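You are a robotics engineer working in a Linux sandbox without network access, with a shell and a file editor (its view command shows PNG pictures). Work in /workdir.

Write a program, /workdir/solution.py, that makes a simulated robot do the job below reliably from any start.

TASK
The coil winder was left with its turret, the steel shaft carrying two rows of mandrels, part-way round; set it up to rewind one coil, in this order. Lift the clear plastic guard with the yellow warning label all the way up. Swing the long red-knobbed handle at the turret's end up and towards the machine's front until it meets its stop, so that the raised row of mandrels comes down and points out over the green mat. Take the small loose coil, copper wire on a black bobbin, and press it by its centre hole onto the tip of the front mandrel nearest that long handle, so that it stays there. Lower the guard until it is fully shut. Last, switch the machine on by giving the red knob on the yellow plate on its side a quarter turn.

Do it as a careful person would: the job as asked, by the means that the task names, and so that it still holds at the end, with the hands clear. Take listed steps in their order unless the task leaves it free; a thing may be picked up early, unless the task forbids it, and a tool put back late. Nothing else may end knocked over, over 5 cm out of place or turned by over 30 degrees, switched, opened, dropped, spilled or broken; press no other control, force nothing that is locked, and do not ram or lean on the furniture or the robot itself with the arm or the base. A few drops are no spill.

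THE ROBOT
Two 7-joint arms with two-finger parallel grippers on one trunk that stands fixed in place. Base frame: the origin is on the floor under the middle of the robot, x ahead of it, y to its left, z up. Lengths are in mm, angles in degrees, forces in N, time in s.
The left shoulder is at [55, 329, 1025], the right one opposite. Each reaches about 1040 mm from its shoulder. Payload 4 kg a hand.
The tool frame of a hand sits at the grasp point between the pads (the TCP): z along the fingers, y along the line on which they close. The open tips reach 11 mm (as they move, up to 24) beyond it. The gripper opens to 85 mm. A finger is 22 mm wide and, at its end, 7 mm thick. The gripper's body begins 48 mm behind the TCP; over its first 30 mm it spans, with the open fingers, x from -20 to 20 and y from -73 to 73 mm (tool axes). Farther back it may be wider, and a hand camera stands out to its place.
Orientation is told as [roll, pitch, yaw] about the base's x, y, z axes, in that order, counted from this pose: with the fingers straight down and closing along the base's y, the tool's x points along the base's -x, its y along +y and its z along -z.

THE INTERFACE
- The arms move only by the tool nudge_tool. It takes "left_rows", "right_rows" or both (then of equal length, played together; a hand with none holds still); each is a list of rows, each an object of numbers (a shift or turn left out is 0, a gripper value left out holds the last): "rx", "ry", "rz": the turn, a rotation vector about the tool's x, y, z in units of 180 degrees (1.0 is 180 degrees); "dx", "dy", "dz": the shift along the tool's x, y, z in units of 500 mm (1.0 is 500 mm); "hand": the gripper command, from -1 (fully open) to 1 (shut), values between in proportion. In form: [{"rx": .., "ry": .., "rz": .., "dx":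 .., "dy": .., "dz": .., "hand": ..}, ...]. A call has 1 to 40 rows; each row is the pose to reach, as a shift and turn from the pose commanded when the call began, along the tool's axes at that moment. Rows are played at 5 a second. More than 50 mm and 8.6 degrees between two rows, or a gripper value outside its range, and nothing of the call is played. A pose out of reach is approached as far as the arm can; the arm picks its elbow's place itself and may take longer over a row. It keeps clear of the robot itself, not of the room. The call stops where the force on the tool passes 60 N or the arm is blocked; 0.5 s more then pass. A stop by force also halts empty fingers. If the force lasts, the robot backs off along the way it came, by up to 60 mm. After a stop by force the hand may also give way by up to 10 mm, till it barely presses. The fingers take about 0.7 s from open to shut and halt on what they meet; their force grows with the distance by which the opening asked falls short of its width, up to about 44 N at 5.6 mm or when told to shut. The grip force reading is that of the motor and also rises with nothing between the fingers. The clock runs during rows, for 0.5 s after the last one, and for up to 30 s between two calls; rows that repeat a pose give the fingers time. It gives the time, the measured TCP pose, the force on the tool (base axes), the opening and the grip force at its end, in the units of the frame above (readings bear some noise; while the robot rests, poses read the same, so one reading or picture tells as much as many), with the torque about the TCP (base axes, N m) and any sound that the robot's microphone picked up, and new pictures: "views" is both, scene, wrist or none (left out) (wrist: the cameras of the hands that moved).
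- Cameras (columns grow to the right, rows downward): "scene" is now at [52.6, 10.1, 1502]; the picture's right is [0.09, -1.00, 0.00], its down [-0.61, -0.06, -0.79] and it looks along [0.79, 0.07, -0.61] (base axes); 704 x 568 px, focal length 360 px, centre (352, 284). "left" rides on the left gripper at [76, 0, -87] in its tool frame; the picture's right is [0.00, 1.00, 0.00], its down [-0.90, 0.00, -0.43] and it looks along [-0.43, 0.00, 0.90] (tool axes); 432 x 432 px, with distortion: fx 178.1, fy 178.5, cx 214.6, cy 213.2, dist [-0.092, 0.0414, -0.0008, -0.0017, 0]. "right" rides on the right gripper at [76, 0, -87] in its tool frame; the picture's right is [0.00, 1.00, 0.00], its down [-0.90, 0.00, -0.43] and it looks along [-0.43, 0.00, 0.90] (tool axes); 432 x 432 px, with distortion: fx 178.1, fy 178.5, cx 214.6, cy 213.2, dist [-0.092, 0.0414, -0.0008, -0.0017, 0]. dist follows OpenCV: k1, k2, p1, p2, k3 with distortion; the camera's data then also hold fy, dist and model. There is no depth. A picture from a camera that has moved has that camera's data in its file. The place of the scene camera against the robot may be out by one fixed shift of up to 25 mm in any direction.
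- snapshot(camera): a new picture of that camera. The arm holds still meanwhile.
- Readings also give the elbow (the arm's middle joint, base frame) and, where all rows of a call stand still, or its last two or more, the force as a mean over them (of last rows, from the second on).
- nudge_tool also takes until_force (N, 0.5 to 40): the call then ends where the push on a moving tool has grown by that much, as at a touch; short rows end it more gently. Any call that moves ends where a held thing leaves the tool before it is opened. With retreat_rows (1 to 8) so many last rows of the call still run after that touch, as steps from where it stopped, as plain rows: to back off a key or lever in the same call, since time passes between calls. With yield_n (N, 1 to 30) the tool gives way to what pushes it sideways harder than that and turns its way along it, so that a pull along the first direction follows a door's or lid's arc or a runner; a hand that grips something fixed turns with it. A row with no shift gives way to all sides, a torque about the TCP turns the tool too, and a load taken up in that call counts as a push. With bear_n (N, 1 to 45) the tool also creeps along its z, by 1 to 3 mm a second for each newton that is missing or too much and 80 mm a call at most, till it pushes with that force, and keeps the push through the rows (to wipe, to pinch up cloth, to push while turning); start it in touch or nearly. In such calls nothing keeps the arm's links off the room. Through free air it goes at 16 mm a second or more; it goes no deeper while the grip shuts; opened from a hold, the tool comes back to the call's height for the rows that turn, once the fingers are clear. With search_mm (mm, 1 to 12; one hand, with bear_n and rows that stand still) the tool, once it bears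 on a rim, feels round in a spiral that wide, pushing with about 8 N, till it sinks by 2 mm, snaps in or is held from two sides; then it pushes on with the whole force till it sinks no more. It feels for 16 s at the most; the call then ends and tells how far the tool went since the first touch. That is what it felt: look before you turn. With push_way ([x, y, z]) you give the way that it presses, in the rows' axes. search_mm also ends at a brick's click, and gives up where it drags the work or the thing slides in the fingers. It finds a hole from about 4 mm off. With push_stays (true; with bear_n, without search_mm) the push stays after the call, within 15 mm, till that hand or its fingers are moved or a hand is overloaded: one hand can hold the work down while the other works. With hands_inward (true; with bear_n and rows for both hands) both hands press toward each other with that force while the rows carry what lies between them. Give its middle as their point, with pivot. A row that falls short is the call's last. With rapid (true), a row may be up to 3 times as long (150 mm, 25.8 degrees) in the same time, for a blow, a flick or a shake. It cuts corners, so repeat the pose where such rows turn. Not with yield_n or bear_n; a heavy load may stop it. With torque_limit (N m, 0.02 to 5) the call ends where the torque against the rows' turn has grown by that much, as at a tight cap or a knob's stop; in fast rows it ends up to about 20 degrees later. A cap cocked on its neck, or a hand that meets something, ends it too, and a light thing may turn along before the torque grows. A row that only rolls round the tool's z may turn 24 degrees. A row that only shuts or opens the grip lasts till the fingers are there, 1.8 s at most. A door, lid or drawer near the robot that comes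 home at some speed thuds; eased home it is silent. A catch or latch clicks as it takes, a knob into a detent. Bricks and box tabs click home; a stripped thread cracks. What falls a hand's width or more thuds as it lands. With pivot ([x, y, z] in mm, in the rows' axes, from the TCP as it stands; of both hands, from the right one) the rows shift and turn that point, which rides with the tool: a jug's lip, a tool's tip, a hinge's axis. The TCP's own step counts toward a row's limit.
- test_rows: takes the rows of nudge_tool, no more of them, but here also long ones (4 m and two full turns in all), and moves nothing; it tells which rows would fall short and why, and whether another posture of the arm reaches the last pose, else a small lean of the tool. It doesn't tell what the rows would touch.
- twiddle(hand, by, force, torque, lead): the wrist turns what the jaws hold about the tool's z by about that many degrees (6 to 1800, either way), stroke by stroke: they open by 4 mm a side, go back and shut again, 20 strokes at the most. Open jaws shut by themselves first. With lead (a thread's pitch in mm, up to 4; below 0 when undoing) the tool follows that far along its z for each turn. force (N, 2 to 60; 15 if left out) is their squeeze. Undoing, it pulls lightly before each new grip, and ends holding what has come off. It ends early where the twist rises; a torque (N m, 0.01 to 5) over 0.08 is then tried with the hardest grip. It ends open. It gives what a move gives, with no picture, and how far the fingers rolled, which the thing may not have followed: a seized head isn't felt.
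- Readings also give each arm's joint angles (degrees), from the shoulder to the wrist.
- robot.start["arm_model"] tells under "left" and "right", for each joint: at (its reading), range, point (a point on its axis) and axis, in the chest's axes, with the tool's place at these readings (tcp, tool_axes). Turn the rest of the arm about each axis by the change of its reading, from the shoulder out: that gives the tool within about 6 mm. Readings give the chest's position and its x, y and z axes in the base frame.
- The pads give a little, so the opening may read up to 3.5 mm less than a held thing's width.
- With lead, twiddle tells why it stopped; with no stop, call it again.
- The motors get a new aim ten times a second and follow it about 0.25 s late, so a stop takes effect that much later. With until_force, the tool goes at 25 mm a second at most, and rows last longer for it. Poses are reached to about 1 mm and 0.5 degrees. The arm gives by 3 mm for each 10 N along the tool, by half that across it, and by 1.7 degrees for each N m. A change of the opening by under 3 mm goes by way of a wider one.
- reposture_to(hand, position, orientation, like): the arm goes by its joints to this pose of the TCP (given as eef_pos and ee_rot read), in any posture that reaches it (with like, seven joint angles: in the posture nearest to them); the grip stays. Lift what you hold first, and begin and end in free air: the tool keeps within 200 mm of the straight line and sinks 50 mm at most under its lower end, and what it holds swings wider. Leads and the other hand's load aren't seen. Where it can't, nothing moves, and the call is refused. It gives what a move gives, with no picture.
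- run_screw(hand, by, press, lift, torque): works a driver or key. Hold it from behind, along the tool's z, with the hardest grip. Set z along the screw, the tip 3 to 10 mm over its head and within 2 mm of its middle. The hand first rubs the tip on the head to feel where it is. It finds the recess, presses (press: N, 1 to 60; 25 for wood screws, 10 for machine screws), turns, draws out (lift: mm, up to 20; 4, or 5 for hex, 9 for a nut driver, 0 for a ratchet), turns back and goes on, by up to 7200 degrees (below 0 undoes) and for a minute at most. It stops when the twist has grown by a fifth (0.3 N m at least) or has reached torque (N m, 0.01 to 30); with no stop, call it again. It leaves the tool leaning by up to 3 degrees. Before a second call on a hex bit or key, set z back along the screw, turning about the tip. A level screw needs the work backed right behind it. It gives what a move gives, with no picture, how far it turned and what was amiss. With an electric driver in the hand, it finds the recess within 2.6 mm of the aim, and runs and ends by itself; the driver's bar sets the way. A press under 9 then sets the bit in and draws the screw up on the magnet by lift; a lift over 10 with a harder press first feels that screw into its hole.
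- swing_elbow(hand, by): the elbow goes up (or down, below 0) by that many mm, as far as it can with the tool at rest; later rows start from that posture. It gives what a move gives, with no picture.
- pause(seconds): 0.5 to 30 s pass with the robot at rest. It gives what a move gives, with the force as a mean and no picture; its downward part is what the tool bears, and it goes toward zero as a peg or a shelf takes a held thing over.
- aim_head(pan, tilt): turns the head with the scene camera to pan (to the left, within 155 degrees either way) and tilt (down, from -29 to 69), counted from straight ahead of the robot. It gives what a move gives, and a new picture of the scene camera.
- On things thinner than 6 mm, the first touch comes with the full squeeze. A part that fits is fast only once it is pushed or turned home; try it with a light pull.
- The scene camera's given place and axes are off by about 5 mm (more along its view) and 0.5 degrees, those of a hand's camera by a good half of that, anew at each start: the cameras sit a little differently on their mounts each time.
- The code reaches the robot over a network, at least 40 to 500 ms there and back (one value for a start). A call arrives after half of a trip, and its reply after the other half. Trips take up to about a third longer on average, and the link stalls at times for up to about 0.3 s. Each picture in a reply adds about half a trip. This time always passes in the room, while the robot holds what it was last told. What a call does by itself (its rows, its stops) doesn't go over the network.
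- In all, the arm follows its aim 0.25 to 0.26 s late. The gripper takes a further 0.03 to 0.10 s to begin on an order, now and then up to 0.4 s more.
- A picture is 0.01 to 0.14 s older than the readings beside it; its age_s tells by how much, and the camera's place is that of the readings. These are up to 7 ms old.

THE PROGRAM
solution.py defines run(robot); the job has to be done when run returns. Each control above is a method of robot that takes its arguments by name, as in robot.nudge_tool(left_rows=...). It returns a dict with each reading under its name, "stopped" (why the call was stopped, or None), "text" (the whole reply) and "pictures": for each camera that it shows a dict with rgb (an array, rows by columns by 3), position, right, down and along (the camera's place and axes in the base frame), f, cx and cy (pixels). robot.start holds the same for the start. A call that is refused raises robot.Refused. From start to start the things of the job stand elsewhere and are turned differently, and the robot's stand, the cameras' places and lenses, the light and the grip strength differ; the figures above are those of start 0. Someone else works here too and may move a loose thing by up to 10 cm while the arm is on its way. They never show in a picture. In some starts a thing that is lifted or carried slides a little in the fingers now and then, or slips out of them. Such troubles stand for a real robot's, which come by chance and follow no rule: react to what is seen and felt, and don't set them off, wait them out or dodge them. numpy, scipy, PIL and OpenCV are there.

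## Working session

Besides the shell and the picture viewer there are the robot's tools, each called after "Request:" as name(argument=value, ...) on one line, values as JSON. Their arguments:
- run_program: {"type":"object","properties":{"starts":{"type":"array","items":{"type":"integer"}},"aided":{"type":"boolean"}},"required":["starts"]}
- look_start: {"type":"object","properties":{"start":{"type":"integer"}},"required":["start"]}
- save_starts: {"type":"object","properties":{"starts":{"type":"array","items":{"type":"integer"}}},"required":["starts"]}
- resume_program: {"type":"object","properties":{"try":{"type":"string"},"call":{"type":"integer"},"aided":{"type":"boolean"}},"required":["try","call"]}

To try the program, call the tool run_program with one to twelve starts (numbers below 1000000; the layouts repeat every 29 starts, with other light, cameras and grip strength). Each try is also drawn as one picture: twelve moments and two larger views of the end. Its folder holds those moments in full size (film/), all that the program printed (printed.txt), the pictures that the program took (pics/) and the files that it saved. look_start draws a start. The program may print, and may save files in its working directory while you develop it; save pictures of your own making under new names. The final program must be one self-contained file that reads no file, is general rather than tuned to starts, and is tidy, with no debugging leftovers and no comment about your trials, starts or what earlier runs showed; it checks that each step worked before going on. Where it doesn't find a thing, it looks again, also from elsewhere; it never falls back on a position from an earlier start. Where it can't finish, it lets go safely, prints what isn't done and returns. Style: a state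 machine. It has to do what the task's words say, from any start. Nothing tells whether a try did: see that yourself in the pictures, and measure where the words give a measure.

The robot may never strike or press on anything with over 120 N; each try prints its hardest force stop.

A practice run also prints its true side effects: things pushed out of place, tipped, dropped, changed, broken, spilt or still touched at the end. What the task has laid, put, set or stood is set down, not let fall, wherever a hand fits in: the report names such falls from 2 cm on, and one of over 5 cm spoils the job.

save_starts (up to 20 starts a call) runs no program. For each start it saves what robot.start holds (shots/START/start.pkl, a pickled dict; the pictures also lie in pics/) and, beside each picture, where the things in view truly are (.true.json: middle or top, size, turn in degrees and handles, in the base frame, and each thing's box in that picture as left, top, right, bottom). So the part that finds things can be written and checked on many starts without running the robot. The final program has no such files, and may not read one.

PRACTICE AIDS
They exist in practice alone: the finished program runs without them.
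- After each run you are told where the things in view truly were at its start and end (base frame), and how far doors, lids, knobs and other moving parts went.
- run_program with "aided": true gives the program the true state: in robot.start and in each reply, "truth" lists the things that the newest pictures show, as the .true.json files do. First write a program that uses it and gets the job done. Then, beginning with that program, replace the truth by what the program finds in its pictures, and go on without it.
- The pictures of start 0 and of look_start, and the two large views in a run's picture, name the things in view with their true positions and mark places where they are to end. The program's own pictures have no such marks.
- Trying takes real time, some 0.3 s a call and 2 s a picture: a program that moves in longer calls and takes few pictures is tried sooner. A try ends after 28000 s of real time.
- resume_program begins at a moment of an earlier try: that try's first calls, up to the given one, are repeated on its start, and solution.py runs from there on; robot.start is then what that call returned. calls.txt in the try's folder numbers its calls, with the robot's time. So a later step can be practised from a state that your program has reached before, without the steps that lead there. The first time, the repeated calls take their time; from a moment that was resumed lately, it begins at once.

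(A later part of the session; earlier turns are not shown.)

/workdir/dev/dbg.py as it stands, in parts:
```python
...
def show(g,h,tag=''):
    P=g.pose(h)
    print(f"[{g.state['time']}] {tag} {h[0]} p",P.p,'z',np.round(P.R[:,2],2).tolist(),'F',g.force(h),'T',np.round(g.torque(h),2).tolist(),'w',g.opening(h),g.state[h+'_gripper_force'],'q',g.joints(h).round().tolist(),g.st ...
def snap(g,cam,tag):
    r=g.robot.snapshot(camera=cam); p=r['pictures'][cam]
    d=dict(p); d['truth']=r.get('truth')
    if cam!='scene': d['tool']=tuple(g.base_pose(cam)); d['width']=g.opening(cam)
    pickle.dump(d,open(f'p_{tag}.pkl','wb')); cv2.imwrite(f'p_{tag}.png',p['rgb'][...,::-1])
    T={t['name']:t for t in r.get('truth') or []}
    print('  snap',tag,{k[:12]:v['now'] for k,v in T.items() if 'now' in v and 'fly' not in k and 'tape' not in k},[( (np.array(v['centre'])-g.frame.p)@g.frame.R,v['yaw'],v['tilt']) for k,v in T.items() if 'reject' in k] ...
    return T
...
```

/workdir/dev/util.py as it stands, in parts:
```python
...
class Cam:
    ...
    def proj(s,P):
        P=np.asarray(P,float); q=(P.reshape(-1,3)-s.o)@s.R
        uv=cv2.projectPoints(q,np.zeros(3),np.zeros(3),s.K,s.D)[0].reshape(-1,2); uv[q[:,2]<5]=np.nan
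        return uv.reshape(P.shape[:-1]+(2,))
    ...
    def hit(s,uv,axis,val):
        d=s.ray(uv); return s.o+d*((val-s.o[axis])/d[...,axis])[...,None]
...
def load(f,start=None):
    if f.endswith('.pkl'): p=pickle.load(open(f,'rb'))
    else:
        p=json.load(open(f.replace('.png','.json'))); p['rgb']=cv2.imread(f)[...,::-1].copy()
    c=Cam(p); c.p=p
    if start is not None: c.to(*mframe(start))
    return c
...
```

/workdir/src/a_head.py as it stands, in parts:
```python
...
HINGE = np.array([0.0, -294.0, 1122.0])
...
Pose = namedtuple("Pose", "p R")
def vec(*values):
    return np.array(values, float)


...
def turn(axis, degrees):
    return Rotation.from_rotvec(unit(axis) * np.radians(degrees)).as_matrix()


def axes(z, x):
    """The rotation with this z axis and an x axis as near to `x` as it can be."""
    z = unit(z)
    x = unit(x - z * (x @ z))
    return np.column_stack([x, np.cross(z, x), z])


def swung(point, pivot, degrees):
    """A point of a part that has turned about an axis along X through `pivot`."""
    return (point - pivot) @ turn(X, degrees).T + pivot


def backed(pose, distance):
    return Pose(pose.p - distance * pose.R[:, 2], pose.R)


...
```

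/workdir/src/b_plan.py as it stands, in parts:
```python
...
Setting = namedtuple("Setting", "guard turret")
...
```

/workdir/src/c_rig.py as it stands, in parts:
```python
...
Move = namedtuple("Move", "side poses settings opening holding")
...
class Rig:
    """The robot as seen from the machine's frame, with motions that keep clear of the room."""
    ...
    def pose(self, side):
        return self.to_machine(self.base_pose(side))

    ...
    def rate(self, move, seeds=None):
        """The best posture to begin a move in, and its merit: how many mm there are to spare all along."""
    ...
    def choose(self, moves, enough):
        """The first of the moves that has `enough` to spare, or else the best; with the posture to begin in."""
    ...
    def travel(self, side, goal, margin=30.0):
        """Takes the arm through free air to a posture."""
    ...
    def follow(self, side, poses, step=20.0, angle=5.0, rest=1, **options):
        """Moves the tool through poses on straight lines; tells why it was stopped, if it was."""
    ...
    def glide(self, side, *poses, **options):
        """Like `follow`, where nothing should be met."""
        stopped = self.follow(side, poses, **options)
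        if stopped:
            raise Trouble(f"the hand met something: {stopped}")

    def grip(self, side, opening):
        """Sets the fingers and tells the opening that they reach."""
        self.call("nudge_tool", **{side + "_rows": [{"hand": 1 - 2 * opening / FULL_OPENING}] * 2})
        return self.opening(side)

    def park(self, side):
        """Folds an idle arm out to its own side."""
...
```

View /workdir/v/m.png

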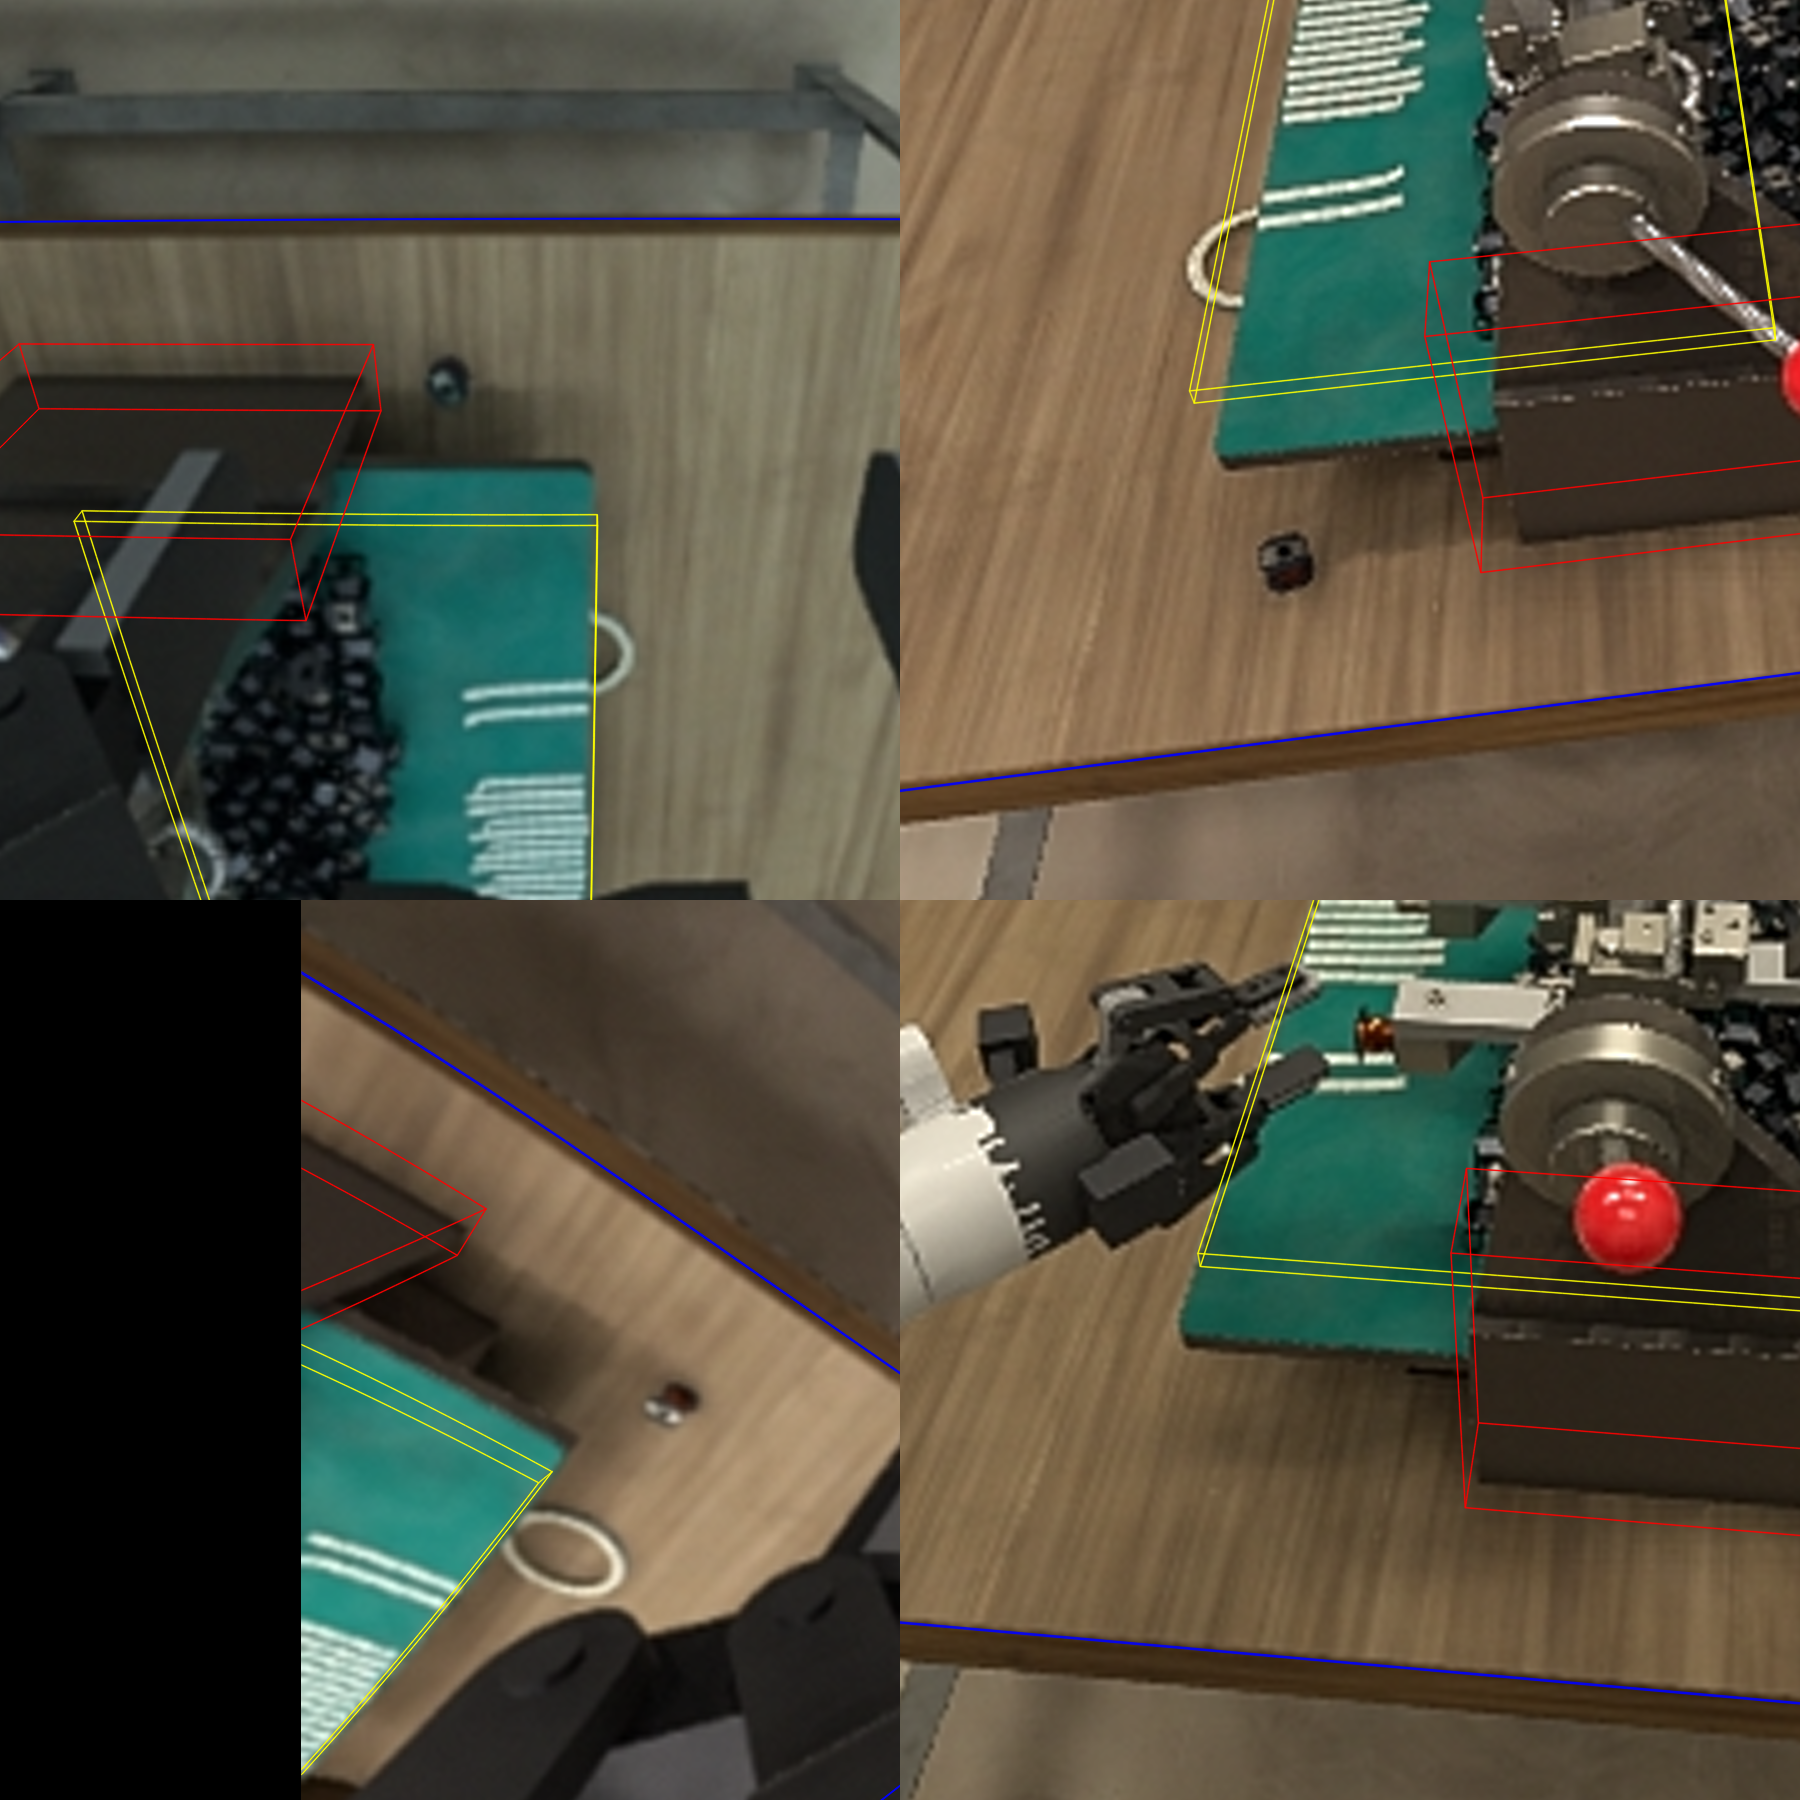

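```bash
cd /workdir; cat > /tmp/a.py <<'E'
exec(open('dev/util.py').read())
a=load('shots/5/pics/000_left.png',5); b=load('shots/10/pics/000_left.png',10); c=load('shots/27/pics/000_scene.png',27); d=load('runs/009_start0/p_end.pkl',0)
A=lambda x,y:np.array([100+x/5-.4,152+y/5-.4]); C=lambda x,y:np.array([162+(x-900)/5-.4,265+y/5-.4]); B=lambda x,y:np.array([-61+x/5-.4,153+(y-900)/5-.4]); D=lambda x,y:np.array([220+(x-900)/5-.4,287+(y-900)/5-.4])
print('mat corner',a.hit(A(594,471),2,800),b.hit(B(567,1453),2,800),c.hit(C(1214,457),2,800),d.hit(D(1181,1333),2,800))
print('ped foot',c.hit(C(1522,543),2,710),d.hit(D(1478,1480),2,710), a.hit(A(366,378),2,710))
print('ped top',d.hit(D(1472,1330),0,-310),c.hit(C(1495,400),0,-310))
print('leg',b.hit(B(485,1368),2,710),b.hit(B(497,1327),2,710),c.hit(C(1440,455),2,710),d.hit(D(1408,1370),2,710))
E
python3 /tmp/a.py; tail -3 runs/009_start0/calls.txt
cat > dev/e7.py <<'E'
def run(robot):
    g=Rig(robot); g.frame=Pose(vec(900,34,0),np.eye(3)); g.setting=Setting(100,0)
    g.park('left')
    h='right'; al=38
    R0=axes(vec(np.cos(np.radians(al)),0,-np.sin(np.radians(al))),-Z)
    at=lambda t:backed(Pose(swung(vec(-137,-174,1124),HINGE,t),turn(X,t)@R0),8)
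    ts=np.linspace(100,0,16)
    mv=Move(h,[backed(at(100),50)]+[at(t) for t in ts]+[backed(at(0),50)],[Setting(t,0) for t in [100,*ts,0]],26,'bow')
    g.grip(h,28)
    m,q=g.rate(mv); print(m,q); g.travel(h,q); show(g,h,'pre'); snap(g,h,'gpre'); snap(g,'scene','sopen')
    g.glide(h,at(100),step=10,rest=2); show(g,h,'at'); snap(g,h,'gat')
    g.grip(h,0); show(g,h,'grip'); snap(g,h,'ggrip')
    g.follow(h,[at(t) for t in np.linspace(100,12,30)[1:]],rest=2); show(g,h,12); snap(g,h,'g12')
    g.follow(h,[at(t) for t in np.linspace(12,-3,12)[1:]],rest=2); show(g,h,-3); snap(g,h,'g0')
    g.follow(h,[at(t) for t in np.linspace(0,97,36)[1:]],rest=2); show(g,h,97); snap(g,h,'g97')
    g.follow(h,[at(t) for t in np.linspace(97,110,12)[1:]],until_force=10); show(g,h,110); snap(g,h,'g110')
    g.follow(h,[at(t) for t in [*np.linspace(100,12,26)[1:],*np.linspace(12,-3,12)[1:]]],rest=2); show(g,h,-3); snap(g,h,'g0b')
    g.grip(h,28); show(g,h,'rel')
    g.glide(h,backed(g.pose(h),50),step=10); show(g,h,'back'); snap(g,h,'gback')
    g.setting=Setting(0,0); g.park(h); snap(g,'scene','sshut')
    h='left'
    moves=[]
    for x in (Z,Y,-Y,-Z):
        R=axes(X,x); at=lambda t,R=R:backed(Pose(vec(-338,-309,945),turn(X,t)@R),22)
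        P=[at(t) for t in np.linspace(0,90,7)]
        moves.append(Move(h,[backed(P[0],50)]+P+[backed(P[-1],50)],[g.setting]*9,45,None)); print(x,g.rate(moves[-1]))
    mv,q=g.choose(moves[1:3],10); g.grip(h,30); g.travel(h,q); show(g,h,'pre'); snap(g,h,'wpre')
    R=mv.poses[1].R; at=lambda t:backed(Pose(vec(-338,-309,945),turn(X,t)@R),22)
    g.glide(h,at(0),step=10,rest=2); g.grip(h,0); show(g,h,'grip'); snap(g,h,'wgrip')
    for t in (10,20,30,40,50,60,70,80,90,96):
        g.follow(h,[at(t)],rest=2); show(g,h,t); snap(g,h,f'w{t}')
    g.grip(h,30); g.glide(h,backed(g.pose(h),50)); snap(g,h,'wback'); snap(g,'scene','end')
E
cat src/a_head.py src/b_plan.py src/c_rig.py dev/dbg.py dev/e7.py > solution.py
```

```text
mat corner [-300.85  212.22  800.  ] [-300.41  215.25  800.  ] [-306.82  196.84  800.  ] [-311.22  210.9   800.  ]
ped foot [-316.45   50.72  710.  ] [-318.48   68.06  710.  ] [-309.83   64.2   710.  ]
ped top [-310.     68.93  817.36] [-310.     50.48  823.62]
leg [-202.25  118.82  710.  ] [-244.78  111.07  710.  ] [-247.9    98.35  710.  ] [-255.17  114.    710.  ]
92 159.8 s nudge_tool
93 160.2 s snapshot
94 160.7 s snapshot
```

Request:
resume_program(try="runs/009_start0", call=94, aided=true)

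```text
start 0: the program crashed; ended at 180 s after 7 calls; force stops 0; side effects: none; picture: runs/011_start0/film.png
truly, at the start (base frame, mm): clear winder guard middle [920.0, -141.0, 1077.0], turned to -0.0 degrees (shut 0.0, open 100.0); turret handle middle [908.0, 32.0, 972.0], turned to 80.0 degrees (shut 0.0, open 180.0); loosely wound reject coil middle [624.0, 438.0, 719.0], turned 118.0 degrees; sixth side A mandrel top [674.0, 85.0, 1083.0], turned -180.0 degrees; main switch middle [562.0, -275.0, 945.0], turned to 0.0 degrees (shut 0.0, open 90.0); sixth winding flyer middle [674.0, -144.0, 1007.0], turned to 0.0 degrees (shut 0.0, open 360.0)
truly, at the end (base frame, mm): clear winder guard middle [920.0, -236.0, 1247.0], turned to 100.0 degrees (shut 0.0, open 100.0); turret handle middle [908.0, 33.0, 973.0], turned to -0.0 degrees (shut 0.0, open 180.0); loosely wound reject coil middle [674.0, 151.0, 937.0], turned -90.0 degrees; sixth side A mandrel top [674.0, 152.0, 941.0], turned -180.0 degrees; main switch middle [562.0, -275.0, 945.0], turned to 0.0 degrees (shut 0.0, open 90.0)
truly, parts that move: clear winder guard turns from 0 (shut) to 100 (open) degrees: -0 at the start, -0 to 100 on the way, 100 at the end; turret handle turns from 0 (shut) to 180 (open) degrees: 80 at the start, 0 to 80 on the way, -0 at the end; main switch turns from 0 (shut) to 90 (open) degrees: 0 at the start, 0 to 0 on the way, 0 at the end; sixth winding flyer turns from 0 (shut) to 360 (open) degrees: 0 at the start, 0 to 0 on the way, 0 at the end; tape strip length turns from 0 (shut) to 110 (open) degrees: -0.1 at the start, -0.1 to -0.1 on the way, -0.1 at the end; tape strip length turns from 0 (shut) to 110 (open) degrees: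 0.1 at the start, 0.1 to 0.1 on the way, 0.1 at the end; tape strip length turns from 0 (shut) to 110 (open) degrees: 0 at the start, 0 to 0 on the way, 0 at the end; tape strip length turns from 0 (shut) to 110 (open) degrees: -0.1 at the start, -0.1 to -0.1 on the way, -0.1 at the end
7.073398590087891 [ 10.4  36.   52.  100.6  52.8 -93.9  22.2]
Traceback (most recent call last):
  File "solution.py", line 444, in run
    m,q=g.rate(mv); print(m,q); g.travel(h,q); show(g,h,'pre'); snap(g,h,'gpre'); snap(g,'scene','sopen')
                                ~~~~~~~~^^^^^
  File "solution.py", line 367, in travel
    for corner in self.route(side, goal, margin):
                  ~~~~~~~~~~^^^^^^^^^^^^^^^^^^^^
  File "solution.py", line 355, in route
    raise Trouble("the arm finds no way there")
<run_path>.Trouble: the arm finds no way there
```

```bash
cd /workdir; cat > pr.sh <<'E'
sed -E "s/q \[[^]]*\]//; s/\[\(array.*//; s/stopped in row ([0-9]+) \((left|right) hand\): the force on the tool changed.*/FORCE \1/" $1/printed.txt | cut -c1-${2:-220}
E
sh pr.sh runs/011_start0
```

```text
7.073398590087891 [ 10.4  36.   52.  100.6  52.8 -93.9  22.2]
Traceback (most recent call last):
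  File "solution.py", line 444, in run
    m,q=g.rate(mv); print(m,q); g.travel(h,q); show(g,h,'pre'); snap(g,h,'gpre'); snap(g,'scene','sopen')
                                ~~~~~~~~^^^^^
  File "solution.py", line 367, in travel
    for corner in self.route(side, goal, margin):
                  ~~~~~~~~~~^^^^^^^^^^^^^^^^^^^^
  File "solution.py", line 355, in route
    raise Trouble("the arm finds no way there")
<run_path>.Trouble: the arm finds no way there
```

```bash
cd /workdir; python3 - <<'E'
import cv2,numpy as np
rows=[]
for n in (15,10,13):
    ims=[cv2.imread(f'shots/{n}/pics/000_{c}.png') for c in ('scene','left','right')]
    rows.append(np.hstack([cv2.resize(i,None,fx=520/i.shape[0],fy=520/i.shape[0],interpolation=cv2.INTER_CUBIC) for i in ims]))
cv2.imwrite('v/m.png',np.vstack(rows))
import pickle
s=pickle.load(open('shots/13/start.pkl','rb')); print(s.keys()); print({k:v for k,v in s['pictures']['left'].items() if k!='rgb'}); print({k:v for k,v in s['pictures']['scene'].items() if k!='rgb'})
print(set(round(pickle.load(open(f'shots/{n}/start.pkl','rb'))['chest position'][2]) for n in range(40)))
E
```

```text
dict_keys(['stopped', 'text', 'time', 'left_eef_pos', 'left_ee_rot', 'left_force', 'left_wrist_torque', 'left_width', 'left_gripper_force', 'left_joint angles', 'left_elbow', 'right_eef_pos', 'right_ee_rot', 'right_force', 'right_wrist_torque', 'right_width', 'right_gripper_force', 'right_joint angles', 'right_elbow', 'chest position', 'chest axes', 'head pan, tilt', 'pictures', 'arm_model'])
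{'position': array([ 296.7,  334.6, 1215.9]), 'right': array([ 0.0011,  1.    , -0.0011]), 'down': array([ 9.022e-01, -5.000e-04,  4.312e-01]), 'along': array([ 0.4312, -0.0015, -0.9022]), 'f': 178.1, 'cx': 214.6, 'cy': 213.2, 'fy': 178.5, 'dist': array([-0.092 ,  0.0414, -0.0008, -0.0017,  0.    ]), 'model': 'radial', 'age_s': 0.05}
{'position': array([  15.6,  -75.8, 1493.1]), 'right': array([-0.7271, -0.6865,  0.    ]), 'down': array([-0.4642,  0.4917, -0.7367]), 'along': array([ 0.5058, -0.5357, -0.6762]), 'f': 322.8, 'cx': 352.0, 'cy': 284.0, 'age_s': 0.017}
{1025}
```

View /workdir/v/m.png

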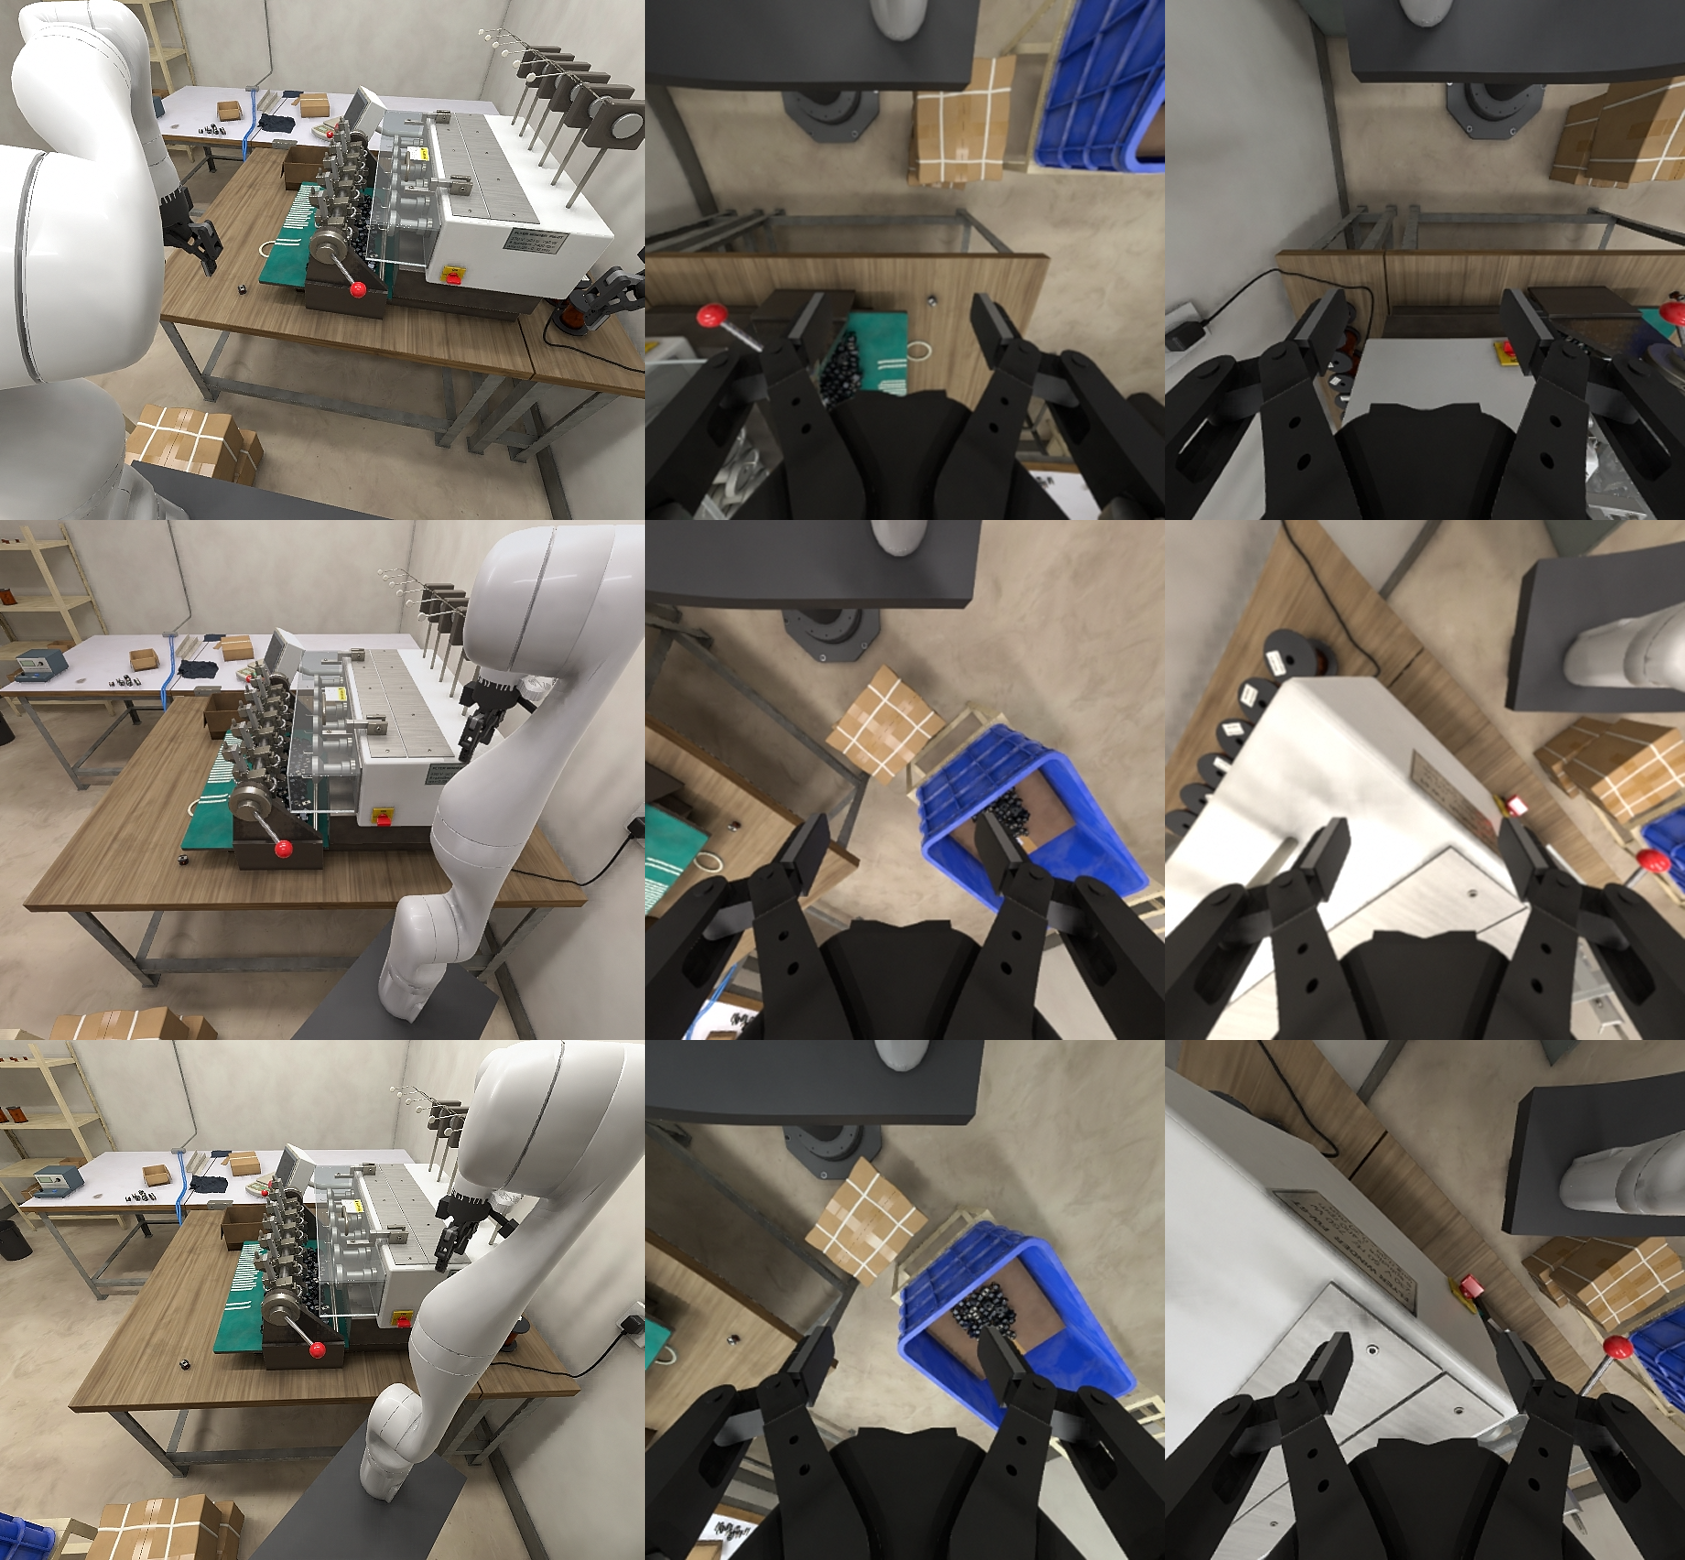

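```bash
cd /workdir; ls runs/005_start0 runs/006_start0 runs/004_start0 | grep png | tr '\n' ' '; cat > /tmp/a.py <<'E'
exec(open('dev/util.py').read())
ims=[]
def crop(c,P,w,s):
    u=c.proj(np.array(P,float))
    if not np.isfinite(u).all(): return np.zeros((2*w*s,2*w*s,3),np.uint8)
    return cv2.resize(cv2.getRectSubPix(c.rgb[...,::-1].copy(),(2*w,2*w),tuple(map(float,u))),None,fx=s,fy=s,interpolation=cv2.INTER_CUBIC)
rows=[]
for P in ((25,-204,1089),(-327,-309,945),(-441,-89,975)):
    rows.append(np.hstack([crop(load(f'shots/{n}/pics/000_scene.png',n),P,25,4) for n in (0,3,10,13,17,22,31,38)]))
lab=lambda t:Rot.from_rotvec([np.radians(t),0,0]).apply(np.array([25,-204+294,1089-1122.]))+[0,-294,1122]
rows.append(np.hstack([crop(load(f'runs/{f}.pkl',0),lab(t),50,2) for f,t in (('007_start0/p_gpre',0),('007_start0/p_gat',0),('007_start0/p_gback',100),('007_start0/p_open',100),('007_start0/p_g60',60),('007_start0/p_bpre',100),('007_start0/p_bback',100),('008_start0/p_ipre',100))]))
cv2.imwrite('v/m.png',np.vstack(rows))
E
python3 /tmp/a.py
```

```text
film.png p_coil200.png p_coil25.png p_coil45.png p_coil5.png p_coil60.png p_guard.png p_guard2.png p_mand.png p_mand2.png p_switch.png film.png p_a.png p_a2.png p_b.png p_c.png p_d.png p_e.png p_f.png p_g.png p_h.png p_i.png p_i2.png p_j.png p_s1.png p_s2.png p_s3.png film.png p_away.png p_intable.png p_mid.png p_self2.png p_sw0.png p_sw1.png p_sw2.png p_sw3.png 
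```

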